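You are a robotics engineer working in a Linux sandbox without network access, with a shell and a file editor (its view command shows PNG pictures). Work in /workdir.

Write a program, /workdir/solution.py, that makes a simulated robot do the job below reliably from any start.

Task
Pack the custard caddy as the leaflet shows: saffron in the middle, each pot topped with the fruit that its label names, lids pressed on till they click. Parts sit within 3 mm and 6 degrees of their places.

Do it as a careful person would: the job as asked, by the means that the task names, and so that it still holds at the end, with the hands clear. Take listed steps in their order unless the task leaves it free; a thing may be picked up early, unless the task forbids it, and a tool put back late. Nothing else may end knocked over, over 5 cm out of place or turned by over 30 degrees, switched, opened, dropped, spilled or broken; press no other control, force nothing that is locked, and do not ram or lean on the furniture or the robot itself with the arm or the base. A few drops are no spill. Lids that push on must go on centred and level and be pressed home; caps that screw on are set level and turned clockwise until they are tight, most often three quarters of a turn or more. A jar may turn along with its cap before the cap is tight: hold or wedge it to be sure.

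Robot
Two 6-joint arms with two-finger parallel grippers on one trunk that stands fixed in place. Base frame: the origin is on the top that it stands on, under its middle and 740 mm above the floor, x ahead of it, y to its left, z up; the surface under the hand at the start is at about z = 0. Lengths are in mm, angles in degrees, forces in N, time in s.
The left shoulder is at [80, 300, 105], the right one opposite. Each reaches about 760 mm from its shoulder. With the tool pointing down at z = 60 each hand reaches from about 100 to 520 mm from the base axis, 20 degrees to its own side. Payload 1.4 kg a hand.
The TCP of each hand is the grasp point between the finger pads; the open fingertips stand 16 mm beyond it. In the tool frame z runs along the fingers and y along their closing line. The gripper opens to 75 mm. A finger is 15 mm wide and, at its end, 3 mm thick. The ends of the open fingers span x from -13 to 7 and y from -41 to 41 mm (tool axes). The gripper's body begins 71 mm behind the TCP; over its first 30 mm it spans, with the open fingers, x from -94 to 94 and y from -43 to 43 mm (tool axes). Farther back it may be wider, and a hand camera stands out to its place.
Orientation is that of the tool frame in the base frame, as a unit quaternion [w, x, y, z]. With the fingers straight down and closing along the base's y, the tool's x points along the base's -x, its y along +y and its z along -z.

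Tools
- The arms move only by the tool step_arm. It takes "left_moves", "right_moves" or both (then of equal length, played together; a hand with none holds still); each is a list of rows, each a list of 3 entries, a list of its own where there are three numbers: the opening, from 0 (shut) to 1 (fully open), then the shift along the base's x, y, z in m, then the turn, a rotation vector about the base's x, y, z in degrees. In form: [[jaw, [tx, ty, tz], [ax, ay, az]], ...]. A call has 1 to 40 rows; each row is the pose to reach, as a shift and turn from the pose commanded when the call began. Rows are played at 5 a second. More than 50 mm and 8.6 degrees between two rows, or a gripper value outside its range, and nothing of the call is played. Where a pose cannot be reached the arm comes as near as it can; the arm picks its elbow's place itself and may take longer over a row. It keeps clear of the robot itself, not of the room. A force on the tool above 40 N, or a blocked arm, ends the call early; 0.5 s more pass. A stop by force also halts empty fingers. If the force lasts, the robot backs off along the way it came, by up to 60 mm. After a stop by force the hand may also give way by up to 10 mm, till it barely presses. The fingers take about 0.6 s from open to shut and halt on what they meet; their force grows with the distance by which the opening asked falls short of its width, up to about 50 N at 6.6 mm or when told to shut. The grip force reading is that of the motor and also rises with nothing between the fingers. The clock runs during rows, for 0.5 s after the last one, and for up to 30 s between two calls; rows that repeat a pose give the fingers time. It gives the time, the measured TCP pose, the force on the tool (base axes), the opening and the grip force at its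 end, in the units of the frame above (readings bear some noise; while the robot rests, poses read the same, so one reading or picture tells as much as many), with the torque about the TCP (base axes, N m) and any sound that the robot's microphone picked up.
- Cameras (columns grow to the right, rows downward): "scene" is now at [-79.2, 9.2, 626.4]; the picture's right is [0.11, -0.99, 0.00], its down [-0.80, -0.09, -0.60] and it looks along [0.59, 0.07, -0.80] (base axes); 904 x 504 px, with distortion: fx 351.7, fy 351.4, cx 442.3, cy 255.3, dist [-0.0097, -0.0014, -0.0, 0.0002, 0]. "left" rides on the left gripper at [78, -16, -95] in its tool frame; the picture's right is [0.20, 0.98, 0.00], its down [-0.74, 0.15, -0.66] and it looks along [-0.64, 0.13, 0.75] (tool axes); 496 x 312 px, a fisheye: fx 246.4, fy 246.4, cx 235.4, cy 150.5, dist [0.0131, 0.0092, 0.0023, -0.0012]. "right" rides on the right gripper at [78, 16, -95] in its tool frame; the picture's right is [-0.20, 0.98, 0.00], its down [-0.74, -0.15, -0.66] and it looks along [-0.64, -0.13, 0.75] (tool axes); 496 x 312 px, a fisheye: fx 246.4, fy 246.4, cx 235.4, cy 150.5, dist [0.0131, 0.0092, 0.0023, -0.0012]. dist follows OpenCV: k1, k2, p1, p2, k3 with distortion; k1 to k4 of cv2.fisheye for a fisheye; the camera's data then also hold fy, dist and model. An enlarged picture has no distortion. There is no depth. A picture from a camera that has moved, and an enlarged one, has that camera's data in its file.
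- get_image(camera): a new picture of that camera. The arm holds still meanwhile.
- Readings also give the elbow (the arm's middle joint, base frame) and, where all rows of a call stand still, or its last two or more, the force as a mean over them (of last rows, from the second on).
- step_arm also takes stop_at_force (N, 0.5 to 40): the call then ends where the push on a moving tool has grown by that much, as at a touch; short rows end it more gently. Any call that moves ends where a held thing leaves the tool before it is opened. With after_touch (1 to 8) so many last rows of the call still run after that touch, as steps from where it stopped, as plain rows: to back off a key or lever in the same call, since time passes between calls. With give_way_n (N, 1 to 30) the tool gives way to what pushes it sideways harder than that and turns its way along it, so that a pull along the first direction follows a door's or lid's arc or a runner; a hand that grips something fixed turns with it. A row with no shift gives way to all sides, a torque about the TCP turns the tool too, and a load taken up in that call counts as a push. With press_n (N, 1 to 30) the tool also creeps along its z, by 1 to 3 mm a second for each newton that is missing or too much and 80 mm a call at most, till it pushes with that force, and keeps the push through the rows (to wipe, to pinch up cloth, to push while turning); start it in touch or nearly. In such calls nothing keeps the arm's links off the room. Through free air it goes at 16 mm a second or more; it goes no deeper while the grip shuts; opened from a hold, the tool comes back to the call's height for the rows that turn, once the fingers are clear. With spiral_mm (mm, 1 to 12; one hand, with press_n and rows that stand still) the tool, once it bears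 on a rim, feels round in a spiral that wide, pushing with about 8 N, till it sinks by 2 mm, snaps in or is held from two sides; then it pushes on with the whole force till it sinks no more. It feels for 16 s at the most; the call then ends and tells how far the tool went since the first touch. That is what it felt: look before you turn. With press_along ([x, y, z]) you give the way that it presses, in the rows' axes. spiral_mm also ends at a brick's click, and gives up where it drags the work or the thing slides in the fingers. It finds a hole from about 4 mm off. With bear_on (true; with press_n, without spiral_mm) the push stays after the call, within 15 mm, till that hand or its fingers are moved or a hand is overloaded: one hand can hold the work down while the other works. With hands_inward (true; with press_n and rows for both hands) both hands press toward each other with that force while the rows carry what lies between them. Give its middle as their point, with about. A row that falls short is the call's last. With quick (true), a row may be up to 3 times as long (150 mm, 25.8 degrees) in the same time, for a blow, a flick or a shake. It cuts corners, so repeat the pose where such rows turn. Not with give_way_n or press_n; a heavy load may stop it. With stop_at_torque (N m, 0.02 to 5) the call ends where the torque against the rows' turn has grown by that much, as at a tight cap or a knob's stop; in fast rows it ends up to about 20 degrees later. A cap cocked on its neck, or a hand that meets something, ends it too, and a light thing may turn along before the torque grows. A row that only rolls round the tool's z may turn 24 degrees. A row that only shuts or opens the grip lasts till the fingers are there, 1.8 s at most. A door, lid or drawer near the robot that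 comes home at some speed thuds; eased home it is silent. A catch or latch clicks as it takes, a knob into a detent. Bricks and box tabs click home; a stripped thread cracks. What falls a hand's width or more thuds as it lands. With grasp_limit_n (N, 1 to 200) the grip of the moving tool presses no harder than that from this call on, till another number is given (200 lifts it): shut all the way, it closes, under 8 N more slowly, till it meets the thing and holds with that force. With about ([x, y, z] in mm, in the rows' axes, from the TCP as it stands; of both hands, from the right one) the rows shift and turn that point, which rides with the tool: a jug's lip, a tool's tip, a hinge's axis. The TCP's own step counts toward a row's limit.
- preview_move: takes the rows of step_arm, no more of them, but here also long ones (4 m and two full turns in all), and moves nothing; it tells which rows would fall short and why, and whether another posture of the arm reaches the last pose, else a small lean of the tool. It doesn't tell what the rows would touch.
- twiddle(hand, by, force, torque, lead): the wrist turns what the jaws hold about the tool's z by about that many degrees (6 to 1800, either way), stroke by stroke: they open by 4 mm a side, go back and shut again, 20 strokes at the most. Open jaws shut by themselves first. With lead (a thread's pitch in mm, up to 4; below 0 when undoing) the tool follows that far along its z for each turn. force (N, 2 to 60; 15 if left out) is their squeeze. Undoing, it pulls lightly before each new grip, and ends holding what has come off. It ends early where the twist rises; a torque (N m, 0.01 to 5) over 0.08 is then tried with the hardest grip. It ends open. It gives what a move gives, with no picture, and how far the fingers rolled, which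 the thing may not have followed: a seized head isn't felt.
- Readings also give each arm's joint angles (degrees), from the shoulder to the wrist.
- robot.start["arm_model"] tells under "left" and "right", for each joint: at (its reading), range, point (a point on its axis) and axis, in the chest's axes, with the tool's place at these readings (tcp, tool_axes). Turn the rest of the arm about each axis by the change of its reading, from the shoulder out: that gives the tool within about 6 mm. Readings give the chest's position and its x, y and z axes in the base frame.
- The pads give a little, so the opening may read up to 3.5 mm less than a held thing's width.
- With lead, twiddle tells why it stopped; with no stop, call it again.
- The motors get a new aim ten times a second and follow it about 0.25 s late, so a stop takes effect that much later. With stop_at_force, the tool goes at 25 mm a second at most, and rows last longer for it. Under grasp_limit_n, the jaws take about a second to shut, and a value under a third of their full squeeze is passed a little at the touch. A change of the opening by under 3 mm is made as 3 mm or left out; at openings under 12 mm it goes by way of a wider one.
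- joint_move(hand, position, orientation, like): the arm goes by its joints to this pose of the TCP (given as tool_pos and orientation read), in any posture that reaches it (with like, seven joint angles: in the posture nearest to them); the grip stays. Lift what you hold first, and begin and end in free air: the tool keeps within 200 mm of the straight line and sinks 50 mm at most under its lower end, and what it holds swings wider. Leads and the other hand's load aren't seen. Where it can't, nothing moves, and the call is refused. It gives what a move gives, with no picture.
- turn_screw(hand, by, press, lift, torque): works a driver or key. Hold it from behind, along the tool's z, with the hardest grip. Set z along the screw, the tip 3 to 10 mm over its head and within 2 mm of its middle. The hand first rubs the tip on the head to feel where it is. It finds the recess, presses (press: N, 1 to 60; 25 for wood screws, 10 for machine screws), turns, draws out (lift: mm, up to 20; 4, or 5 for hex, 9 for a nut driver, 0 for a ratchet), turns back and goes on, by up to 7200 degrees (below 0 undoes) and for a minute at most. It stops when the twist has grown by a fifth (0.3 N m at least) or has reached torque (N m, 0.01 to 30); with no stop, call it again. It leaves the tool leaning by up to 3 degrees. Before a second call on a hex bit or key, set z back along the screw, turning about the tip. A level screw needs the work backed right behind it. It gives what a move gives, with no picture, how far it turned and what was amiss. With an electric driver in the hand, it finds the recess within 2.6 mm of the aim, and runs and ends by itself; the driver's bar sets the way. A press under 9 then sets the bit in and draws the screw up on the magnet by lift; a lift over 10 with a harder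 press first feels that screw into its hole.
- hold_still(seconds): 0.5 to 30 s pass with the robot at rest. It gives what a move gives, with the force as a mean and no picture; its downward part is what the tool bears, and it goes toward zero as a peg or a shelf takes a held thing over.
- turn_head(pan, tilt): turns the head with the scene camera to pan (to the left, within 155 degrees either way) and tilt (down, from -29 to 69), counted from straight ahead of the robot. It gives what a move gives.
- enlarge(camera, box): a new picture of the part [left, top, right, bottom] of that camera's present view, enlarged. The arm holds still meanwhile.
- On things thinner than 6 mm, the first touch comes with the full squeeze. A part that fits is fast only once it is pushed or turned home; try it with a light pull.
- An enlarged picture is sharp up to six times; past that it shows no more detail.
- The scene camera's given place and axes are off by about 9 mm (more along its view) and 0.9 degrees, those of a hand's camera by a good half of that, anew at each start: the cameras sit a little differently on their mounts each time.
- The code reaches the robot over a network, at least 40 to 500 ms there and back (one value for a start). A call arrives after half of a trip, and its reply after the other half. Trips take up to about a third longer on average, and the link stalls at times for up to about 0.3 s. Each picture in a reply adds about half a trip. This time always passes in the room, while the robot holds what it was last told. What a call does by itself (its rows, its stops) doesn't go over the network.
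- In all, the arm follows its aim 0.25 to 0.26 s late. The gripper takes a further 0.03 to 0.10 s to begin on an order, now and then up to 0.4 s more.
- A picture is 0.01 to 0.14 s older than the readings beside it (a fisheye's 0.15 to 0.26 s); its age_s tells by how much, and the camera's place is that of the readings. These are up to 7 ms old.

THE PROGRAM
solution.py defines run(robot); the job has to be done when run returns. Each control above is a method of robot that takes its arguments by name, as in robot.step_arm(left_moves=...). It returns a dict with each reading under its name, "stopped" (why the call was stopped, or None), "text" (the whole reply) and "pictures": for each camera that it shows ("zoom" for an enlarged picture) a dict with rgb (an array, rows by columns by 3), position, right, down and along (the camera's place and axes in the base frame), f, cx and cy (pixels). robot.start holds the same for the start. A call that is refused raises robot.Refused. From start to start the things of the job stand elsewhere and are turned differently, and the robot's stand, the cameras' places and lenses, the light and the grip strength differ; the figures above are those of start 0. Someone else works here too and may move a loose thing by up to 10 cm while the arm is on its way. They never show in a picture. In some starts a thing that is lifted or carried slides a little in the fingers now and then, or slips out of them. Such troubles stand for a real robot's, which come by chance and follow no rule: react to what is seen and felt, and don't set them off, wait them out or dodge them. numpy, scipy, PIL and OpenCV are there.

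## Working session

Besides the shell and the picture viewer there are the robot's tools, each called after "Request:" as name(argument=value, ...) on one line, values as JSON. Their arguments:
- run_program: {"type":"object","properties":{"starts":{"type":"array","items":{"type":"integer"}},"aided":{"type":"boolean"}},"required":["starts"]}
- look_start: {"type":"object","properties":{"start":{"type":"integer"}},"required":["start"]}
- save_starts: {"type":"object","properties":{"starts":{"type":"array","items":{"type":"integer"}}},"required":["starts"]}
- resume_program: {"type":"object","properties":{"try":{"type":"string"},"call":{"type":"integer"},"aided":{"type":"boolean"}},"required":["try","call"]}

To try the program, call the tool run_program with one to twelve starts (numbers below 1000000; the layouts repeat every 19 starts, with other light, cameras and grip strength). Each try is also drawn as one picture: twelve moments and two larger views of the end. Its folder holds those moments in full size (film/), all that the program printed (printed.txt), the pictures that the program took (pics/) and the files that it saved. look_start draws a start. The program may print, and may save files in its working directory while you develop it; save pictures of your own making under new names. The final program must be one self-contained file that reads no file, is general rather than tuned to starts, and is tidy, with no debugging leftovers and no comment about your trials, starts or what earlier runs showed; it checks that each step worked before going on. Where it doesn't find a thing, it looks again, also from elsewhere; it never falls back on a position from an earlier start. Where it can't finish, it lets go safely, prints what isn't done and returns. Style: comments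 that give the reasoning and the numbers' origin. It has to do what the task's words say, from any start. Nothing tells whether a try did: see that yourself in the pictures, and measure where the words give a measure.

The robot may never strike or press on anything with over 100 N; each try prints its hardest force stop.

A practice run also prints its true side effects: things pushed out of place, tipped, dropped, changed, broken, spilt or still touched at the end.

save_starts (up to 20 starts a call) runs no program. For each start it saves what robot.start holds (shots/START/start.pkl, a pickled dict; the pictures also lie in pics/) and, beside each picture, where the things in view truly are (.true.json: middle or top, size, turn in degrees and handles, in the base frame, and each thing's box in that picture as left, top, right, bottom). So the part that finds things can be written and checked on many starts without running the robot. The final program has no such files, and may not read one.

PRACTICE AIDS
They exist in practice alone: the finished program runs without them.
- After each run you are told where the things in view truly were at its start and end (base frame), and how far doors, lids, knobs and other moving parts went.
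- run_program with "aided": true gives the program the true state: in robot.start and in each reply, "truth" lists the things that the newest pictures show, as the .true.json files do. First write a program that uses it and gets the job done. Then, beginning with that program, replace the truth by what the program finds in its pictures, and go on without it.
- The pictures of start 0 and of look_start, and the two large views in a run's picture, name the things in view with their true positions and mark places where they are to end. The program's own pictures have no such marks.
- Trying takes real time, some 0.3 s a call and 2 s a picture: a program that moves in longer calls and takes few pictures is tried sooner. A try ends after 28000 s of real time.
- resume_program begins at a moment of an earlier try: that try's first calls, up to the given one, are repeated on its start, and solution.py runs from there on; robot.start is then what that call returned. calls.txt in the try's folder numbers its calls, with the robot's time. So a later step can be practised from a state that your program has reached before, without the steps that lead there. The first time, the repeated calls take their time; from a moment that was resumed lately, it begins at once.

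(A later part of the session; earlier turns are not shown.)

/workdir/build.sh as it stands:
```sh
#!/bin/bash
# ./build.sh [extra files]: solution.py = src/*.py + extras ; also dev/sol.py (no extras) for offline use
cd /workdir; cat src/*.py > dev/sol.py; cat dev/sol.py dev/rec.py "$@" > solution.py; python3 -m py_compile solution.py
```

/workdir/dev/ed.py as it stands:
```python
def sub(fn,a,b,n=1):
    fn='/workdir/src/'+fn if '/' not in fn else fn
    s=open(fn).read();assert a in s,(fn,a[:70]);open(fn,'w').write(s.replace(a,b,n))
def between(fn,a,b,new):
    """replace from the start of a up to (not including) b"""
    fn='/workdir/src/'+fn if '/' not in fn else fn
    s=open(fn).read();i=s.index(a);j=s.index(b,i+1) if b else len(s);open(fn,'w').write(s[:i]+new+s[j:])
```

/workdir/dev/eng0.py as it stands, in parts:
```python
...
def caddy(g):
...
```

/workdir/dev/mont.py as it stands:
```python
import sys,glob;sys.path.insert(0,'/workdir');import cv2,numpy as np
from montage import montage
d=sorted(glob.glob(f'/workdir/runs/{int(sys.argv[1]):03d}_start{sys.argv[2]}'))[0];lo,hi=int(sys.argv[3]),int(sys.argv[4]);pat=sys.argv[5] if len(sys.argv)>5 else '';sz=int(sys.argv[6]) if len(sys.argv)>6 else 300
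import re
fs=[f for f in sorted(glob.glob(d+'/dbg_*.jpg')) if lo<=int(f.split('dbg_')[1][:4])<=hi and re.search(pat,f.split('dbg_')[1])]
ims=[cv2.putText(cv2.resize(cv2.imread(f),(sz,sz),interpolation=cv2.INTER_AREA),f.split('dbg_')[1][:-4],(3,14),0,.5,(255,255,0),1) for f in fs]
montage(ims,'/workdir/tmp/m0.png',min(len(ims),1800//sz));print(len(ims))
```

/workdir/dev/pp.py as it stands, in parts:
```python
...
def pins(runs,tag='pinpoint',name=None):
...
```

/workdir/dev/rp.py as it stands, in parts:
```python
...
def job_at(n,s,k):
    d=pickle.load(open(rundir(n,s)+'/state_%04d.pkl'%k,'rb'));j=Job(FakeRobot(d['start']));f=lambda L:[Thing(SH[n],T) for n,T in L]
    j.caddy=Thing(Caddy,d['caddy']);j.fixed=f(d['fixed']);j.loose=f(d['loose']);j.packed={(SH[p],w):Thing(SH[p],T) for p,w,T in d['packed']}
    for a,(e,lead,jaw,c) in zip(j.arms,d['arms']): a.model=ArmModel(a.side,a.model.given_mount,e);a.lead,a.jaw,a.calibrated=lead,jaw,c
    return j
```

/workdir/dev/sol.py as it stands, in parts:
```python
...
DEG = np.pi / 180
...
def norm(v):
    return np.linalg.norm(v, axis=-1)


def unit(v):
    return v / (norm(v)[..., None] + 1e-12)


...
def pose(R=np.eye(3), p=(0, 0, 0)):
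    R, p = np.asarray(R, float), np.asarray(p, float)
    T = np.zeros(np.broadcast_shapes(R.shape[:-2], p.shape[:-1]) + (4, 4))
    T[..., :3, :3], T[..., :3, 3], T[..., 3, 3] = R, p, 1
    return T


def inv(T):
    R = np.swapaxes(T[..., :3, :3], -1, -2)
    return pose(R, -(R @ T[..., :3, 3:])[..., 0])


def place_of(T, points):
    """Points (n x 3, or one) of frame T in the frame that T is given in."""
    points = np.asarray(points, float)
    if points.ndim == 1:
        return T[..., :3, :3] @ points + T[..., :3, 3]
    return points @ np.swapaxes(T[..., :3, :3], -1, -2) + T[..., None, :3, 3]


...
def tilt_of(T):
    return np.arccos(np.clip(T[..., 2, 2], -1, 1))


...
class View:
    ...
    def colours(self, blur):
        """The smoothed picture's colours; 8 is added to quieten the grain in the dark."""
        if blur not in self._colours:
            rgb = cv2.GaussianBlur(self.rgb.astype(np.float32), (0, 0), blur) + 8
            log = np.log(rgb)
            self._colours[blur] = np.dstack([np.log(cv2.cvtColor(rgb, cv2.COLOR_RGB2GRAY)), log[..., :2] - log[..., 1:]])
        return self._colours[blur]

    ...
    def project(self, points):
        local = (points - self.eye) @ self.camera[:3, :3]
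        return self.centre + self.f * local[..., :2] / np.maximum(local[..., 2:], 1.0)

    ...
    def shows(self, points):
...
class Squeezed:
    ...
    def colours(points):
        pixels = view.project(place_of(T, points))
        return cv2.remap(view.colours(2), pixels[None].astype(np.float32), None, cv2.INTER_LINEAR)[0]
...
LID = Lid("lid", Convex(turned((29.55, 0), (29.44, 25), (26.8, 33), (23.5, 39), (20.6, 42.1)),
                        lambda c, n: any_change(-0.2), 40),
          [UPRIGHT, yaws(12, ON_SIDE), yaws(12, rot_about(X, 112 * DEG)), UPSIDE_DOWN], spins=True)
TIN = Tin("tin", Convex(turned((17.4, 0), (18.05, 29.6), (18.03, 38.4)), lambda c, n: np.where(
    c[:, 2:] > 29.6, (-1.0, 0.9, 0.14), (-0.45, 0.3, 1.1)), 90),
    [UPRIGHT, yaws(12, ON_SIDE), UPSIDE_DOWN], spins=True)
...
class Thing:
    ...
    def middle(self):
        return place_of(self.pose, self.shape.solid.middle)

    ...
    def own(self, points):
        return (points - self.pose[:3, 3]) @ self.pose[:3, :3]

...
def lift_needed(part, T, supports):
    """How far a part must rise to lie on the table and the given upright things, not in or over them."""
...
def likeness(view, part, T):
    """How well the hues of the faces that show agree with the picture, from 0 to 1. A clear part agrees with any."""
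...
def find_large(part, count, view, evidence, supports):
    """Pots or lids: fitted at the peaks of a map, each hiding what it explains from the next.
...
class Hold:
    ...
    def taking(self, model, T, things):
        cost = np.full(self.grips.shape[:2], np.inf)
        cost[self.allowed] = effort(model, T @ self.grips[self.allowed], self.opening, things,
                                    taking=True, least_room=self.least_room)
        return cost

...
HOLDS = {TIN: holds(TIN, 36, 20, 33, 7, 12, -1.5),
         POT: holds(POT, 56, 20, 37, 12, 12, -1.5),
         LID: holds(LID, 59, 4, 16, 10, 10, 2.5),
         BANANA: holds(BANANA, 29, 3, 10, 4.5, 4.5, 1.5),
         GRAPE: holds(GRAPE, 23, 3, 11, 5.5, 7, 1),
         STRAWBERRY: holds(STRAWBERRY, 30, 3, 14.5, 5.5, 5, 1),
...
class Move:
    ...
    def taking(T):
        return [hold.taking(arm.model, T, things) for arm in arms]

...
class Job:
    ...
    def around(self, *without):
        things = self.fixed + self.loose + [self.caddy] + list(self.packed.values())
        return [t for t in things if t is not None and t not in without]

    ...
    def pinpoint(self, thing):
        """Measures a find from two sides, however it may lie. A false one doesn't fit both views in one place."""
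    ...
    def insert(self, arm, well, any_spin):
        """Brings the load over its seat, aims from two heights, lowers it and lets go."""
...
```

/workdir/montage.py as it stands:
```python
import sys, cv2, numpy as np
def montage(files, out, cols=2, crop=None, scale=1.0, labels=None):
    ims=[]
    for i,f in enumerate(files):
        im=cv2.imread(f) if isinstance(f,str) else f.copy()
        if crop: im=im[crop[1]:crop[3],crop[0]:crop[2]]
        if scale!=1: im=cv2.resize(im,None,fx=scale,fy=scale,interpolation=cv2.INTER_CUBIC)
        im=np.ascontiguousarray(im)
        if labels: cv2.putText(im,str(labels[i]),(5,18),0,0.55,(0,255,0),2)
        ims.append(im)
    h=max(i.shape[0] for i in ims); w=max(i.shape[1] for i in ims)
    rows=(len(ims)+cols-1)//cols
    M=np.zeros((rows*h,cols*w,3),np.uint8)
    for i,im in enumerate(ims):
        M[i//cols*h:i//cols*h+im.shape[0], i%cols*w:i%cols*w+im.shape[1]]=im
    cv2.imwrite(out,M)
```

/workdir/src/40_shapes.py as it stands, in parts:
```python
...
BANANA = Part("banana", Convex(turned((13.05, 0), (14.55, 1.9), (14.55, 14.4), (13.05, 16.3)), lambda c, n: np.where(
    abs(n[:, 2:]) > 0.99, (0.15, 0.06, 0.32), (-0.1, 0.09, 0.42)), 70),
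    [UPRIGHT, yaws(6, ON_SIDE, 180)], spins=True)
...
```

```bash
cd /workdir && cat src/80_plan.py; grep -E "DROP|TROUBLE|pinpoint|fallen|plan" runs/037_start228/trace.txt | sed -n '/^54[0-9] DROP/,$p' | head -8 | cut -c1-150
```

```text
# ---------------------------------------------------------------------------
# Choosing a hand, a grip and where to set a part down. Costs have no unit; an
# easy carry costs about 4.
# ---------------------------------------------------------------------------

FINGERTIP = 16.5
# How far back from a grip the hand looks at a part, and how far it rises afterwards.
LOOK_FAR, LOOK_NEAR, LIFT = 95.0, 48.0, 40.0
RELAY_COST = 9.0
HEADINGS, LEANS = np.arange(0, 360, 15), np.arange(-180, 180, 7.5)
# On the table a part may be let go this far from level (degrees): all of them then rock back.
TILTS = np.arange(-4, 5) * 7.5


def backed(tool, distance):
    return tool @ pose(p=-distance * UP)


def tilt_cost(degrees):
    return (degrees / 7.5) ** 2


def effort(model, tools, opening, things, taking=False, strict=True, least_room=1.2):
    """A cost for each tool pose, infinite where the hand can't work.

    It grows with the lean of the hand, with the slope of the closing line, near the joints'
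    limits and near other things. The hand leaves straight up; when `taking` it comes in along
    its fingers. Plans are `strict`, which leaves a reserve for how the grip turns out.
    """
    shape, tools = tools.shape[:-2], tools.reshape(-1, 4, 4)
    cost = np.full(len(tools), np.inf)
    lean, slope = np.pi - tilt_of(tools), abs(np.arcsin(tools[:, 2, 1]))
    k = np.flatnonzero((lean < (53 if strict else 65) * DEG) & (slope < 37 * DEG))
    if len(k):
        way = [tools[k], shifted(tools[k], 20 * UP), shifted(tools[k], LIFT * UP)]
        way = np.array(way + [backed(tools[k], d) for d in (20, LOOK_NEAR) if taking])
        slack = model.slack(way).min(0) + (0 if strict else 3 * DEG)
        k, way, slack = k[slack > 0], way[:, slack > 0], slack[slack > 0]
    if len(k):
        points = hand_points(opening, model.mount)
        room = np.minimum(clearance(way, points, things), own_room(model, way, points)).min(0)
        cost[k] = np.where(room > least_room, (lean[k] / (24 * DEG)) ** 2 + (slope[k] / (12 * DEG)) ** 2
                           + 3 * np.exp(-slack / (7 * DEG)) + 8 * np.exp(-room / 3.5), np.inf)
    return cost.reshape(shape)


class Hold:
    """A way to hold a part, with its grips (tool poses in the part's frame) by heading and lean.

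    The fingers close on `width` with `force`, around the point `height` up the part's axis,
    and their tips reach `reach` past it. They come in `spare` wider than the part, and open by
    `play` to let it go, `drop` above its seat.
    """

    def __init__(self, part, spare, raised, least_room, width, force, height, reach, play, drop, headings=HEADINGS):
        self.width, self.force, self.play, self.drop, self.least_room = width, force, play, drop, least_room
        self.height, self.opening = height, min(width + spare, FULL_OPENING)
        # The banana is so soft that the fingers would run past their force limit; 5 mm of squeeze is 4 N.
        self.shut = width - 5 if part is BANANA else 0
        self.allowed = np.isin(HEADINGS, headings)
        axes = tool_axes(HEADINGS[:, None] * DEG, LEANS * DEG)
        # From the side the part is gripped about its middle, from below as far past that.
        middle = part.solid.middle[2]
        point = (middle + (height + raised - middle) * np.cos(LEANS * DEG))[:, None] * UP
        self.grips = pose(axes, point - (FINGERTIP - reach) * axes[..., 2])

    def taking(self, model, T, things):
        cost = np.full(self.grips.shape[:2], np.inf)
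        cost[self.allowed] = effort(model, T @ self.grips[self.allowed], self.opening, things,
                                    taking=True, least_room=self.least_room)
        return cost

    def leaving(self, model, goal, things):
        tools = shifted(goal.pose, self.drop * UP * goal.final) @ self.grips
        cost = effort(model, tools, self.width + self.play, things)
        if goal.any_spin:
            cost = np.broadcast_to(cost.min(0), cost.shape)
        if not goal.final:
            cost = np.min([np.roll(cost, round(tilt / 7.5), 1) + tilt_cost(tilt) for tilt in TILTS], 0)
        return cost


def holds(part, *sizes):
    """The usual hold first; for tight places, fingers nearly shut, higher up, and at last brushing."""
    return [Hold(part, *fit_in, *sizes)
            for fit_in in ((20, 0, 1.2), (8, 0, 1.2), (8, 3, 1.2), (8, 6, 1.2), (6, 3, -1.5))]


# Fruit dents from 7 N on, and at 15 N a lid goes 3 mm out of round. The apple is best taken by its
# flat ends; across, only friction holds it. Pots and tin are pushed a little past their seats,
# which the soft arm takes up.
#                     width, force, height, reach, play, drop
HOLDS = {TIN: holds(TIN, 36, 20, 33, 7, 12, -1.5),
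         POT: holds(POT, 56, 20, 37, 12, 12, -1.5),
         LID: holds(LID, 59, 4, 16, 10, 10, 2.5),
         BANANA: holds(BANANA, 29, 3, 10, 4.5, 4.5, 1.5),
         GRAPE: holds(GRAPE, 23, 3, 11, 5.5, 7, 1),
         STRAWBERRY: holds(STRAWBERRY, 30, 3, 14.5, 5.5, 5, 1),
         APPLE: sorted(holds(APPLE, 36, 3, 11.5, 3, 6, 5, (90, 270)) + holds(APPLE, 22, 3, 7, 3, 7, 1.5, (0, 180)),
                       key=lambda hold: hold.least_room < 0)}


class Goal:
    """Where a part is to be left: its seat if `final`, else a stop on the way."""

    def __init__(self, T, any_spin, final=False):
        self.pose, self.any_spin, self.final = T, any_spin, final


class Move:
    """One carry; its cost includes that of the carries that have to follow."""

    def __init__(self, cost=np.inf, arm=None, hold=None, grip=None, goal=None):
        self.cost, self.arm, self.hold, self.grip, self.goal = cost, arm, hold, grip, goal

    def __lt__(self, other):
        return self.cost < other.cost


def free_spots(things, near):
    """A few flat places with room for a part and a hand, the nearest first."""
    x, y = grid(np.arange(180.0, 481, 15), np.arange(-480.0, 481, 15))
    spots, room = np.stack([x, y, 0 * x], 1), np.full(len(x), np.inf)
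    for thing in things:
        if thing.shape is Board:
            beyond = Board.solid.beside(thing.own(spots))
            spots[beyond < 0, 2] = 2 * Board.solid.half[2]
            room = np.minimum(room, abs(beyond) + 20)
        else:
            room = np.minimum(room, thing.distance(spots + 5 * UP))
    chosen = []
    for k in np.argsort(norm(spots - near) + 3 * np.maximum(75 - room, 0)):
        if room[k] > 52 and len(chosen) < 6 and all(norm(spots[k] - s) > 90 for s in chosen):
            chosen.append(spots[k])
    return chosen


def plan(arms, thing, hold, seat, things):
    """The best next Move that brings a thing to its seat, or nearer to that.

    Set down on the way, a part can be stood up, turned, gripped anew or handed to the other
    arm. Where it can't be stood up at once, it is first laid on its side in a better direction.
    """
    part, options = thing.shape, []

    def offer(goal, further):
        options.append((goal, [further + hold.leaving(arm.model, goal, things) for arm in arms]))

    def taking(T):
        return [hold.taking(arm.model, T, things) for arm in arms]

    def best(costs):
        totals = [(a + b, arm, goal) for goal, leaving in options for a, b, arm in zip(costs, leaving, arms)]
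        total, arm, goal = min(totals, key=lambda t: t[0].min())
        return Move(total.min(), arm, hold, hold.grips.reshape(-1, 4, 4)[np.argmin(total)], goal)

    # Of grips that are about as good, the one nearest to how the hand stands is taken.
    first = [cost + 0.5 * norm(step_between(arm.tool, thing.pose @ hold.grips)[..., 3:])
             for cost, arm in zip(taking(thing.pose), arms)]
    if np.min(first) == np.inf:
        return Move()
    offer(seat, 0.0)
    spots = free_spots(things, (thing.middle + 2 * seat.pose[:3, 3]) / 3)
    stages = [(UPRIGHT[None] if seat.any_spin else yaws(8), RELAY_COST + 3)]
    if tilt_of(thing.pose) > 45 * DEG:
        stages.append((yaws(8, ON_SIDE), np.inf))
    for attitudes, good_enough in stages:
        if best(first).cost < good_enough:
            break
        for stop in [T for spot in spots for T in resting(part, attitudes, spot)]:
            further = RELAY_COST + best(taking(stop)).cost
            if further + 1 < best(first).cost:
                offer(Goal(stop, seat.any_spin), further)
    return best(first)


def way_to_leave(model, load, goal, things):
    """The pose in which to leave a held part at a goal, given how it sits in the fingers."""
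    part, hold = load.thing.shape, load.hold
    spins = np.arange(0, 360, 5) if goal.any_spin else np.array([0] if goal.final else [-10, 0, 10])
    poses, more = goal.pose @ pose(rot_about(UP, spins * DEG)), 0.0
    if not goal.final:
        lowest = place_of(goal.pose, part.hull.cloud)[:, 2].min()
        spot = np.r_[place_of(goal.pose, part.solid.middle)[:2], lowest]
        closing = (poses @ inv(load.grasp))[:, :3, 1]
        poses = resting(part, rot(TILTS[:, None, None] * DEG * closing) @ poses[:, :3, :3], spot)
        more = tilt_cost(TILTS)[:, None]
    # If the fingers come down on the caddy a little early, the part slides in the rest of the way.
    tools = shifted(poses, max(hold.drop, 3) * UP * goal.final) @ inv(load.grasp)
    cost = more + effort(model, tools, hold.width + hold.play, things, strict=False, least_room=-1.5)
    return poses.reshape(-1, 4, 4)[np.argmin(cost)] if cost.min() < np.inf else None
548 DROP banana [-69. -38. 118.]
548 TROUBLE the banana slipped in the fingers
567 pinpoint banana [401. 147.  15.] t88 -> t90 value 0.68 TRUE off [ 0. -2.  1.] t90
567 plan grape grape cost 7.7 right final (True, True, 0) lean 22 at [ 493. -232.   11.]
604 TROUBLE the banana can't be gripped
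623 pinpoint banana [401. 147.  15.] t89 -> t90 value 0.70 TRUE off [-1. -3.  1.] t90
623 TROUBLE the banana can't be gripped
642 pinpoint banana [401. 147.  15.] t89 -> t90 value 0.68 TRUE off [-1.  0.  2.] t90
```

```bash
cd /workdir/dev && cat > /tmp/a.py <<'E'
import sys;sys.path.insert(0,'/workdir/dev')
from pp import *
np.set_printoptions(precision=1)
j=job_at(37,228,623);b=[t for t in j.loose if t.shape is BANANA][0]
print(j.caddy.own(b.middle),(inv(j.caddy.pose)@b.pose)[:3,2],b.pose[:3,2],[(t.shape.name,t.middle.round()) for t in j.around()])
for h in HOLDS[BANANA]:
    for a in j.arms:
        c=h.taking(a.model,b.pose,j.around(b));c0=h.taking(a.model,b.pose,[]);print(a.side,np.isfinite(c).sum(),c.min(),np.isfinite(c0).sum())
E
python3 /tmp/a.py; python3 mont.py 37 228 560 570 pin_ 496
```

```text
[-114.7   35.4   15.5] [-0.7  0.7  0. ] [0.8 0.6 0. ] [('post', array([-88.,   0., 350.])), ('plate', array([ 62., 300.,  28.])), ('plate', array([  62., -300.,   28.])), ('leaflet', array([566.,  29., 142.])), ('board', array([ 361., -238.,    5.])), ('board', array([349., 300.,   5.])), ('banana', array([400., 146.,  15.])), ('lemon', array([340., 214.,  20.])), ('lid', array([ 416., -416.,   21.])), ('lid', array([ 294., -433.,   21.])), ('lid', array([ 410., -236.,   31.])), ('lid', array([ 337., -244.,   31.])), ('caddy', array([349.,  36.,  14.])), ('tin', array([352.,  36.,  30.])), ('pot', array([395., -20.,  37.])), ('pot', array([407.,  79.,  37.])), ('pot', array([296.,  -8.,  37.])), ('pot', array([308.,  91.,  37.])), ('apple', array([407.,  79.,  66.])), ('strawberry', array([308.,  91.,  69.])), ('grape', array([296.,  -8.,  65.]))]
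left 0 inf 30
right 0 inf 6
left 0 inf 38
right 0 inf 10
left 0 inf 38
right 0 inf 10
left 0 inf 38
right 0 inf 10
left 0 inf 52
right 0 inf 14
1
```

```bash
cd /workdir/dev && cp -r ../src ../tmp/src_bak9 && cat sv5.py && python3 - <<'E'
from ed import *
between('70_survey.py','def likeness(','def find_large(','''def likeness(view, part, T):
    """How well the hues of the faces that show agree with the picture, from 0 to 1.

    The light makes a hue paler or deeper by a quarter, the shiny tin's by twice. What is seen
    through a clear part keeps a quarter of its hue.
    """
    hull, faces, gloss = part.hull, part.hull.fair_sample, 2.0 if part is TIN else 1.25
    sight = unit(place_of(inv(T), view.eye)[..., None, :] - hull.centres[faces])
    facing = np.maximum(np.sum(sight * hull.planes[faces, :3], -1), 0)
    points = place_of(T, 0.85 * hull.centres[faces] + 0.15 * part.solid.middle)
    pixels = view.project(points).reshape(-1, len(faces), 2).astype(np.float32)
    seen = cv2.remap(view.against_table, pixels, None, cv2.INTER_LINEAR).reshape(points.shape)[..., 1:]
    hue = np.nan_to_num(hull.colours[faces, 1:])
    depth = np.clip(np.sum(seen * unit(hue), -1), norm(hue) / gloss, norm(hue) * gloss)
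    misfit = norm(seen - depth[..., None] * unit(hue)) / (0.2 if part is LID else 0.06 + 0.2 * norm(hue))
    weights = facing * view.shows(points)
    return np.sum(weights * np.exp(-0.5 * misfit ** 2), -1) / np.maximum(weights.sum(-1), 0.5 * facing.sum(-1))


''')
E
cd ..; ./build.sh; cd dev; cat > pp2.py <<'E'
# replay pinpoint offline
from pp import *
import sol,collections
names=sys.argv[2].split(',') if len(sys.argv)>2 else None
class J(Job):
    def __init__(s,e): s.e=e;s.vs=list(e['views']);s.arms=[None,None];s.loose=[];s.fixed=[t for t in e['sup'] if t.shape is Board];s.caddy=[t for t in e['sup'] if t.shape is Caddy][0];s.packed={k:t for k,t in enumerate(e['sup']) if t.shape not in(Board,Caddy)};s.loose=[t for t in s.vs[0].screens if isinstance(t.shape,Part) and not any(norm(t.middle-p.middle)<3 for p in s.packed.values())]
    def scan(s,*a): return s.vs.pop(0)
seen=collections.Counter()
for e in pins([int(x) for x in sys.argv[1].split(',')],name=names):
    part=e['part'];key=(part.name,e['id'].split(':')[0],tuple((place_of(e['guess'],part.solid.middle)/25).round()));seen[key]+=1
    if seen[key]>1: continue
    j=J(e);th=Thing(part,e['guess']);j.loose.append(th);res={}
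    sol.log=lambda tag,*a:res.update(v=a[2],T=a[3])
    j.pinpoint(th);m=place_of(res['T'],part.solid.middle);off,t=min([(norm(p-m),t) for p,t in e['truths']]+[(999,0)])
    print(part.name,'true ' if off<8 else 'FALSE','%.2f'%res['v'],'was %.2f'%e['value'],e['id'],'off %.0f t%.0f/%d'%(off,tilt_of(res['T'])/DEG,t),'lift %.0f'%lift_needed(part,res['T'],e['sup']),m.round(),flush=True)
E
(python3 pp2.py 36,37 tin,pot,apple,grape,strawberry,banana > ../tmp/pp_a.txt 2>&1 &) ; python3 pp2.py 36,37 lid > ../tmp/pp_b.txt 2>&1; sort ../tmp/pp_b.txt
```

```text
# sv5.py RUN : replays the first survey of every try of a run and compares with the truth
from sv4 import *
NM={'pot':'custard pot','lid':'dome lid','tin':'saffron tin','banana':'banana slice','grape':'seedless grape','strawberry':'ripe strawberry','apple':'apple piece','lemon':'lemon wedge'}
for d in sorted(glob.glob('/workdir/runs/%03d_start*'%int(sys.argv[1]))):
    s=int(d.split('start')[-1]);k=int(next(l for l in open(d+'/trace.txt') if ' survey ' in l).split()[0])
    j,tr=scene_job(int(sys.argv[1]),s,k);j.loose=[];j.packed={};t0=time.time();j.survey()
    c=[x for x in tr if x['name']=='custard caddy'][0];M=j.caddy.pose@inv(standing(*c['centre'][:2],0,c['yaw']*DEG)@pose(p=(0,2.5,0)));out=[]
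    for t in j.loose:
        c=[x for x in tr if x['name']==NM[t.shape.name]]
        if not c: continue
        x=min(c,key=lambda x:norm(t.middle-place_of(M,x['centre'])));e=norm(t.middle-place_of(M,x['centre']));dt=min(tilt_of(t.pose)/DEG,180-tilt_of(t.pose)/DEG)-min(x['tilt'],180-x['tilt'])
        if e>6 or abs(dt)>12: out.append('%s %.0f/%.0f'%(t.shape.name,e,dt))
    print(s,'%.0fs'%(time.time()-t0),'missing',[p.name for p in NEEDED if j.missing(p)],out,flush=True)
Still running in the background as job /tmp/bash_jobs.1000/8ed799d12af0 (pid 11337).
```

```bash
cd /workdir; sort tmp/pp_b.txt | cut -c1-110; sort tmp/pp_a.txt | awk '{k=$1" "$2; a[k]=a[k]" "$3; if (($2=="true" && $3<0.45)||($2=="FALSE" && $3>0.27)) a[k]=a[k]"("$6","$8","$9","$11")"} END{for(k in a) print k,a[k]}' | sort
```

```text
lid FALSE 0.04 was 0.29 37_235:1029 off 126 t24/42 lift -15 [301.  -0.  96.]
lid FALSE 0.04 was 0.45 37_231:765 off 117 t50/41 lift -15 [311. -68. 106.]
lid FALSE 0.05 was 0.43 37_235:537 off 198 t110/106 lift -7 [251. -32. 101.]
lid FALSE 0.05 was 0.47 37_232:635 off 150 t94/0 lift -19 [ 274. -121.  103.]
lid FALSE 0.06 was 0.35 37_235:1000 off 132 t73/106 lift -11 [324.  -2. 105.]
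lid FALSE 0.06 was 0.42 37_235:580 off 205 t87/118 lift 1 [242. 126. 114.]
lid FALSE 0.06 was 0.51 37_234:1171 off 246 t106/112 lift -11 [317.  -2. 103.]
lid FALSE 0.07 was 0.39 37_234:1113 off 208 t75/90 lift -5 [425.  24. 104.]
lid FALSE 0.07 was 0.48 37_231:590 off 54 t98/41 lift -18 [302.   0.  96.]
lid FALSE 0.08 was 0.28 37_235:1008 off 152 t60/42 lift -15 [249. -41.  90.]
lid FALSE 0.08 was 0.40 37_235:864 off 122 t112/106 lift -3 [335.  -3. 103.]
lid FALSE 0.08 was 0.48 37_234:1105 off 261 t120/112 lift -10 [336.  -6.  97.]
lid FALSE 0.09 was 0.36 37_230:690 off 177 t116/112 lift 1 [358.  65.  99.]
lid FALSE 0.11 was 0.24 37_235:691 off 160 t120/0 lift -5 [ 227. -110.   44.]
lid FALSE 0.11 was 0.37 37_230:586 off 149 t19/112 lift 15 [369.  45.  76.]
lid FALSE 0.11 was 0.45 37_235:546 off 97 t76/118 lift 5 [361.  77. 105.]
lid FALSE 0.12 was 0.42 37_235:685 off 137 t81/0 lift 4 [ 271. -133.   39.]
lid FALSE 0.14 was 0.27 37_235:835 off 73 t130/40 lift -5 [249. 118. 117.]
lid FALSE 0.15 was 0.37 37_231:693 off 153 t112/41 lift -9 [265. -97.  66.]
lid FALSE 0.16 was 0.31 37_231:718 off 76 t101/41 lift 10 [382.  67. 116.]
lid FALSE 0.16 was 0.34 37_235:905 off 144 t100/40 lift -6 [187. -24.  60.]
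lid FALSE 0.17 was 0.35 37_231:581 off 82 t112/41 lift 14 [296. 112.  42.]
lid FALSE 0.17 was 0.48 37_232:707 off 189 t143/0 lift -13 [212. -66.  42.]
lid FALSE 0.19 was 0.26 37_235:951 off 97 t70/42 lift -8 [314. 177.  48.]
lid FALSE 0.21 was 0.25 37_235:1016 off 133 t68/106 lift -4 [338. -87.  40.]
lid FALSE 0.22 was 0.45 37_232:675 off 196 t108/0 lift 0 [224. -56.  29.]
lid FALSE 0.23 was 0.26 37_235:827 off 116 t119/40 lift 5 [339. 174.  24.]
lid FALSE 0.23 was 0.40 37_231:620 off 21 t5/41 lift -29 [313.  56.  80.]
lid FALSE 0.24 was 0.30 37_235:959 off 77 t120/42 lift 8 [257. 176.  21.]
lid FALSE 0.24 was 0.38 37_231:645 off 52 t125/41 lift -0 [303.  62. 114.]
lid FALSE 0.25 was 0.42 37_235:630 off 181 t124/118 lift 7 [399. 263.  33.]
lid FALSE 0.29 was 0.42 37_235:1154 off 33 t50/3 lift 13 [232. 119.  68.]
lid FALSE 0.36 was 0.37 37_235:697 off 26 t29/0 lift -9 [ 235. -256.   52.]
lid FALSE 0.37 was 0.38 37_235:498 off 29 t77/0 lift -7 [ 427. -268.   40.]
lid FALSE 0.37 was 0.41 37_235:843 off 13 t34/40 lift 35 [245. 107.  58.]
lid FALSE 0.37 was 0.61 36_225:675 off 210 t114/90 lift -1 [ 477. -179.   30.]
lid true  0.31 was 0.33 37_235:737 off 7 t2/0 lift -6 [ 246. -267.   39.]
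lid true  0.36 was 0.38 37_234:1028 off 4 t90/90 lift -3 [584. -86.  32.]
lid true  0.46 was 0.48 37_226:639 off 2 t112/112 lift 0 [ 345. -177.   39.]
lid true  0.49 was 0.52 37_233:750 off 2 t102/101 lift -1 [ 417. -177.   31.]
lid true  0.49 was 0.53 37_233:920 off 3 t112/112 lift -2 [ 303. -263.   41.]
lid true  0.56 was 0.60 36_225:817 off 2 t85/86 lift -6 [ 278. -225.   38.]
lid true  0.58 was 0.61 37_231:505 off 2 t113/112 lift -1 [ 508. -273.   30.]
lid true  0.59 was 0.62 37_229:536 off 1 t90/90 lift -0 [ 376. -252.   30.]
lid true  0.65 was 0.66 36_225:764 off 1 t90/90 lift -0 [ 336. -334.   40.]
lid true  0.66 was 0.68 37_226:504 off 2 t0/0 lift -2 [ 335. -385.   33.]
lid true  0.68 was 0.70 37_232:365 off 2 t1/0 lift -2 [ 318. -483.   24.]
lid true  0.69 was 0.71 37_232:590 off 3 t18/18 lift -2 [ 496. -282.   31.]
lid true  0.71 was 0.74 37_230:442 off 1 t0/0 lift -2 [ 329. -328.   33.]
lid true  0.72 was 0.74 37_232:371 off 1 t0/0 lift -0 [ 304. -295.   32.]
lid true  0.72 was 0.75 37_232:623 off 2 t0/0 lift 1 [ 252. -251.   31.]
lid true  0.73 was 0.76 37_229:502 off 2 t0/0 lift 0 [ 405. -311.   31.]
apple FALSE  0.39(37_233:601,105,t35/0,13)
apple true  0.59 0.67 0.75 0.77
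banana FALSE  0.22
banana true  0.49 0.68 0.70 0.70 0.71 0.72 0.81
grape true  0.63 0.73 0.73 0.80 0.82 0.83
pot FALSE  0.35(37_228:254,99,t175/31,20)
pot true  0.40(37_233:328,2,t0/0,-0) 0.45 0.49 0.50 0.51 0.52 0.53 0.55 0.56 0.57 0.57 0.58 0.58 0.60 0.62 0.62 0.62 0.65 0.66
strawberry true  0.56 0.76
tin FALSE  0.16 0.17 0.17 0.20 0.20 0.24 0.24 0.24 0.27 0.28(37_227:161,272,t117/0,-3) 0.30(37_234:104,104,t68/0,1)
tin true  0.54 0.55 0.55 0.56 0.62
```

```bash
cd /workdir && grep -E "DROP|TROUBLE|pinpoint|fallen|search|survey" runs/037_start235/trace.txt | awk '$1>400 && $1<560' | cut -c1-200;  grep -E "DROP|TROUBLE|pinpoint|fallen|search|survey|plan" runs/037_start233/trace.txt | awk '$1>500 && $1<680' | cut -c1-170
```

```text
412 DROP grape [ 80. -26.  92.]
412 TROUBLE the grape slipped in the fingers
423 survey cad[298,50,14] lem[307,176,11] lid[246,-268,31] lid[341,-369,27] lid[446,-281,21] lid[346,-210,31]
427 search 
427 fallen grape [274. -31.  37.] t0 0.88 1.00 0.75 TRUE off [ 1.  0. -2.] t0
435 pinpoint grape [275. -32.  37.] t0 -> t0 value 0.47 TRUE off [-0.  1. -0.] t0
478 DROP lid [161. 124. 131.]
478 TROUBLE the lid slipped in the fingers
489 survey cad[298,50,14] lem[307,177,10] lid[246,-268,31] lid[446,-281,21] lid[346,-210,31]
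492 search 
492 fallen lid [ 427. -249.   40.] t71 0.50 0.94 1.00 TRUE off [-19.  32.  18.] t0
498 pinpoint lid [ 427. -249.   40.] t71 -> t77 value 0.38 TRUE off [-16.  15.   7.] t0
514 DROP lid [ 32.  77. 117.]
514 TROUBLE the lid slipped in the fingers
525 survey cad[298,51,14] lem[307,176,11] lid[246,-268,31] lid[446,-281,21]
529 search 
529 fallen lid [255.  -3.  76.] t13 0.73 0.83 1.00 TRUE off [-175.  -11.   48.] t106
537 pinpoint lid [257.  -5.  76.] t13 -> t13 value 0.43 TRUE off [-190.  -10.   33.] t106
537 fallen lid [339.  84.  80.] t21 0.61 0.94 1.00 TRUE off [-86.  -0.  49.] t118
546 pinpoint lid [339.  82.  81.] t21 -> t29 value 0.45 TRUE off [-86.  14.  37.] t118
557 TROUBLE the lid isn't where it was
507 DROP apple [  33. -192.  105.]
507 TROUBLE the apple slipped in the fingers
518 survey cad[342,-54,14] str[300,-244,25] app[377,-243,21] lem[384,129,20] lid[471,-438,31] lid[258,-474,27] lid[427,-334,31] lid[339,-341,31]
524 pinpoint apple [ 377. -243.   21.] t1 -> t1 value 0.77 TRUE off [ 2. -0.  0.] t0
524 plan apple apple cost 6.3 right final (True, False, 0) lean 8 at [ 376. -244.   21.]
552 plan apple apple cost 8.9 right final (True, False, 3) lean 30 at [291.  -1.  69.]
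578 TROUBLE the fingers missed the apple
589 survey cad[342,-54,14] str[300,-244,25] lem[384,129,20] lid[471,-438,31] lid[427,-334,31] lid[258,-474,27] lid[339,-341,31]
593 search 
593 fallen apple [389.   5.  78.] t17 0.71 1.00 0.95 TRUE off [100.  10.  12.] t0
601 pinpoint apple [390.   6.  79.] t17 -> t30 value 0.37 TRUE off [106.   2.  10.] t0
601 plan apple apple cost 26.6 left final (False, False, 1) lean 30 at [396.  -2.  76.]
620 TROUBLE the fingers missed the apple
631 survey cad[342,-54,14] str[300,-244,25] lem[384,129,20] lid[471,-438,31] lid[428,-334,31] lid[258,-474,27] lid[339,-341,31]
635 search 
635 fallen apple [288.  -5.  66.] t1 0.90 0.66 0.75 TRUE off [-1.  0. -1.] t0
644 pinpoint apple [289.  -4.  65.] t1 -> t1 value 0.65 TRUE off [-1.  2. -1.] t0
644 plan apple apple cost 5.8 right final (True, False, 3) lean 15 at [288.  -3.  65.]
```

```bash
cd /workdir && awk '$1>=540 && $1<=580 || $1>=644 && $1<700' runs/037_start233/trace.txt | grep -vE "caddy|way" | cut -c1-210; awk '$1>=429 && $1<=500' runs/036_start225/trace.txt | grep -vE "caddy|way|survey" | cut -c1-210
```

```text
540 in hand apple sc 0.92 sh 0.80 d [ 0.  -0.4 -0. ] [0.4 0.1 0.2] tilt 0 (0.92 0.93)
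545 down [-0.9  0.4  0.1] [-0.1  0.1  0.3] F [0.0, 0.0, 0.8] w 35.8 7.5  
548 placed apple sc 0.87 sh 0.93 d [-0.3 -0.7  4.8] [-14.7   5.9  -2.5] tilt 16 (0.63 0.87) TRUE tilt 17 z [53.0, 85.0] local [-50.1  50.4  69. ] yaw -2 seen [-50.4  49.4  70.7] yaw -3
552 placed apple sc 0.97 sh 1.00 d [-0.3  0.6  2.7] [-15.9   7.7   2.2] tilt 18 (0.56 0.97) TRUE tilt 17 z [53.0, 85.0] local [-50.1  50.4  69. ] yaw -2 seen [-50.4  50.5  68.6] yaw -2
552 plan apple apple cost 8.9 right final (True, False, 3) lean 30 at [291.  -1.  69.]
554 inspect apple sc 0.70 sh 1.00 d [0.2 0.3 0.1] [1.8 2.8 1.4] tilt 17
557 inspect apple sc 0.84 sh 1.00 d [-1.8 -2.4  0. ] [-0.1 -3.9  0.2] tilt 16
560 inspect apple sc 0.89 sh 1.00 d [1.2 3.6 0. ] [-1.7  2.5 -0.8] tilt 18
563 inspect apple sc 0.92 sh 1.00 d [ 0.3 -1.5 -0.1] [-2.8  1.2  1.5] tilt 21
571 inspect apple sc 0.92 sh 1.00 d [-2.3  0.3  0.1] [1.4 1.8 1.8] tilt 21
573 inspect apple sc 0.89 sh 0.96 d [ 1.9 -1.2 -0.1] [ 1.2  0.1 -0.4] tilt 20
576 inspect apple sc 0.89 sh 1.00 d [0.1 0.3 0.1] [0.9 1.8 1.7] tilt 20
576 before grip [ 0.3 -0.4 -0.3] [-0.5 -1.7 -1.5] F [0.1, 1.0, -0.6] w 44.8   
577 gripped w 0.0 f 0.0
578 TROUBLE the fingers missed the apple
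644 pinpoint apple [289.  -4.  65.] t1 -> t1 value 0.65 TRUE off [-1.  2. -1.] t0
644 plan apple apple cost 5.8 right final (True, False, 3) lean 15 at [288.  -3.  65.]
646 inspect apple sc 0.84 sh 1.00 d [ 2.2 -0.8  0. ] [-1.2  0.4 -0.2] tilt 2
649 placed apple sc 0.90 sh 1.00 d [-1.6 -2.4 -0. ] [-0.7  0.5  0.1] tilt 1 (0.90 0.91) TRUE tilt 0 z [55.0, 77.0] local [-51.1  47.4  66. ] yaw -14 seen [-51.7  47.6  65.9] yaw -14
652 inspect apple sc 0.78 sh 1.00 d [-0.1  0.6  0. ] [-1.2 -0.3  0.6] tilt 2
657 inspect apple sc 0.82 sh 1.00 d [-1.3  0.1 -0.1] [-0.2 -0.  -0.6] tilt 2
657 before grip [ 1.3 -0.4 -0.4] [0.2 0.1 0.6] F [-0.2, 0.3, 1.3] w 42.4   
658 gripped w 35.2 f 6.6
660 in hand apple sc 0.87 sh 0.80 d [0.2 0.6 0.4] [ 0.   0.7 -1. ] tilt 1 (0.87 0.87)
662 in hand apple sc 0.92 sh 0.80 d [-0.   0.6  0.4] [ 0.3  0.6 -1. ] tilt 1 (0.92 0.92)
665 in hand apple sc 0.92 sh 0.81 d [-0.1  0.5  0.5] [ 0.5  0.7 -1.1] tilt 1 (0.92 0.92)
676 down [ 0.9  0.5 -0.4] [-0.2 -0.2  0.1] F [0.5, 0.8, -1.2] w 35.6 5.0  
679 placed apple sc 0.82 sh 1.00 d [ 0.5 -1.1 -0. ] [-1.1 -0.2 -0. ] tilt 1 (0.82 0.87) TRUE tilt 0 z [55.0, 77.0] local [-49.1  48.4  66. ] yaw 0 seen [-49.5  49.   65.9] yaw 0
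683 placed apple sc 0.89 sh 1.00 d [ 0.  -0.8 -0. ] [-0.8  0.1  0.2] tilt 1 (0.89 0.89) TRUE tilt 0 z [55.0, 77.0] local [-49.1  48.4  66. ] yaw 0 seen [-50.1  49.2  65.9] yaw 0
683 plan strawberry strawberry cost 6.3 right final (True, False, 0) lean 15 at [ 300. -244.   25.]
685 inspect strawberry sc 0.77 sh 1.00 d [ 0.3  0.6 -0.9] [0.  0.  1.6] tilt 0
687 inspect strawberry sc 0.76 sh 1.00 d [-0.3 -0.2 -0.1] [0. 0. 2.] tilt 0
692 inspect strawberry sc 0.76 sh 1.00 d [ 0.4 -0.6 -0.8] [ 0.   0.  -2.9] tilt 0
692 before grip [-1.4  0.5  0.6] [-0.1  0.5  0.2] F [1.0, 0.0, 0.8] w 49.6   
693 gripped w 28.4 f 5.1
695 in hand strawberry sc 0.74 sh 0.60 d [0.4 0.8 0.8] [-0.  -0.   0.6] tilt 1 (0.74 0.83)
698 in hand strawberry sc 0.72 sh 0.59 d [ 0.5 -0.4  0.8] [0.  0.  1.6] tilt 0 (0.72 0.77)
429 pinpoint apple [ 358. -166.   66.] t3 -> t16 value 0.73 TRUE off [-1.  1.  0.] t15
429 plan apple apple cost 8.8 right final (True, False, 3) lean 0 at [ 353. -166.   70.]
432 inspect apple sc 0.93 sh 1.00 d [ 0.2 -0.6 -0. ] [-0.   0.5  0.2] tilt 16
435 inspect apple sc 0.91 sh 1.00 d [-0.1  0.2  0. ] [-0.5  1.7  0.8] tilt 14
444 inspect apple sc 0.86 sh 1.00 d [-0.6  0.4  0. ] [-0.9  1.   0.8] tilt 13
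444 before grip [ 0.6 -0.1  1.9] [ 0.9 -1.1 -1.2] F [-0.8, -0.6, -0.7] w 43.6   
445 gripped w 3.6 f 0.1
446 TROUBLE the fingers missed the apple
461 search 
461 fallen apple [ 355. -164.   69.] t2 0.82 1.00 0.79 TRUE off [-1. -0.  4.] t0
469 pinpoint apple [ 356. -165.   69.] t2 -> t0 value 0.70 TRUE off [-1.  1.  2.] t0
469 plan apple apple cost 6.8 right final (True, False, 2) lean 0 at [ 356. -164.   67.]
472 inspect apple sc 0.85 sh 1.00 d [-0.3 -0.8 -0. ] [ 0.6  0.  -0.1] tilt 1
475 inspect apple sc 0.96 sh 1.00 d [ 0.7 -0.6 -0. ] [0.2 0.1 0.2] tilt 1
479 inspect apple sc 0.98 sh 1.00 d [-0.6 -0.3 -0. ] [-0.1  0.1  0. ] tilt 1
479 before grip [ 1.4  0.3 -0.2] [0.2 0.  0. ] F [0.0, 1.0, -1.3] w 45.0   
480 gripped w 35.2 f 6.6
482 in hand apple sc 0.93 sh 0.75 d [-0.1  0.6 -0. ] [1.  0.3 0.4] tilt 2 (0.93 0.95)
484 in hand apple sc 0.77 sh 0.75 d [-0.   0.6  0. ] [ 1.6 -0.   0.8] tilt 0 (0.77 0.75)
487 in hand apple sc 0.88 sh 0.76 d [-0.2  0.6 -0.1] [1.6 0.1 0.3] tilt 1 (0.88 0.89)
492 down [-0.6 -0.7  0.1] [-0.1 -0.2  0. ] F [0.7, 0.3, -0.1] w 35.2 5.0  
495 placed apple sc 0.97 sh 1.00 d [-0.3  0.7  0. ] [ 0.2 -0.   0.1] tilt 0 (0.97 0.97) TRUE tilt 0 z [55.0, 77.0] local [-49.8  50.   66. ] yaw 0 seen [-49.7  49.3  65.9] yaw 0
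499 placed apple sc 0.90 sh 1.00 d [-0.3  0.7 -0. ] [ 0.2 -0.1 -0. ] tilt 0 (0.90 0.90) TRUE tilt 0 z [55.0, 77.0] local [-49.8  50.   66. ] yaw 0 seen [-49.6  49.3  65.9] yaw 0
499 plan grape grape cost 6.7 right final (True, True, 0) lean 0 at [ 213. -373.   11.]
```

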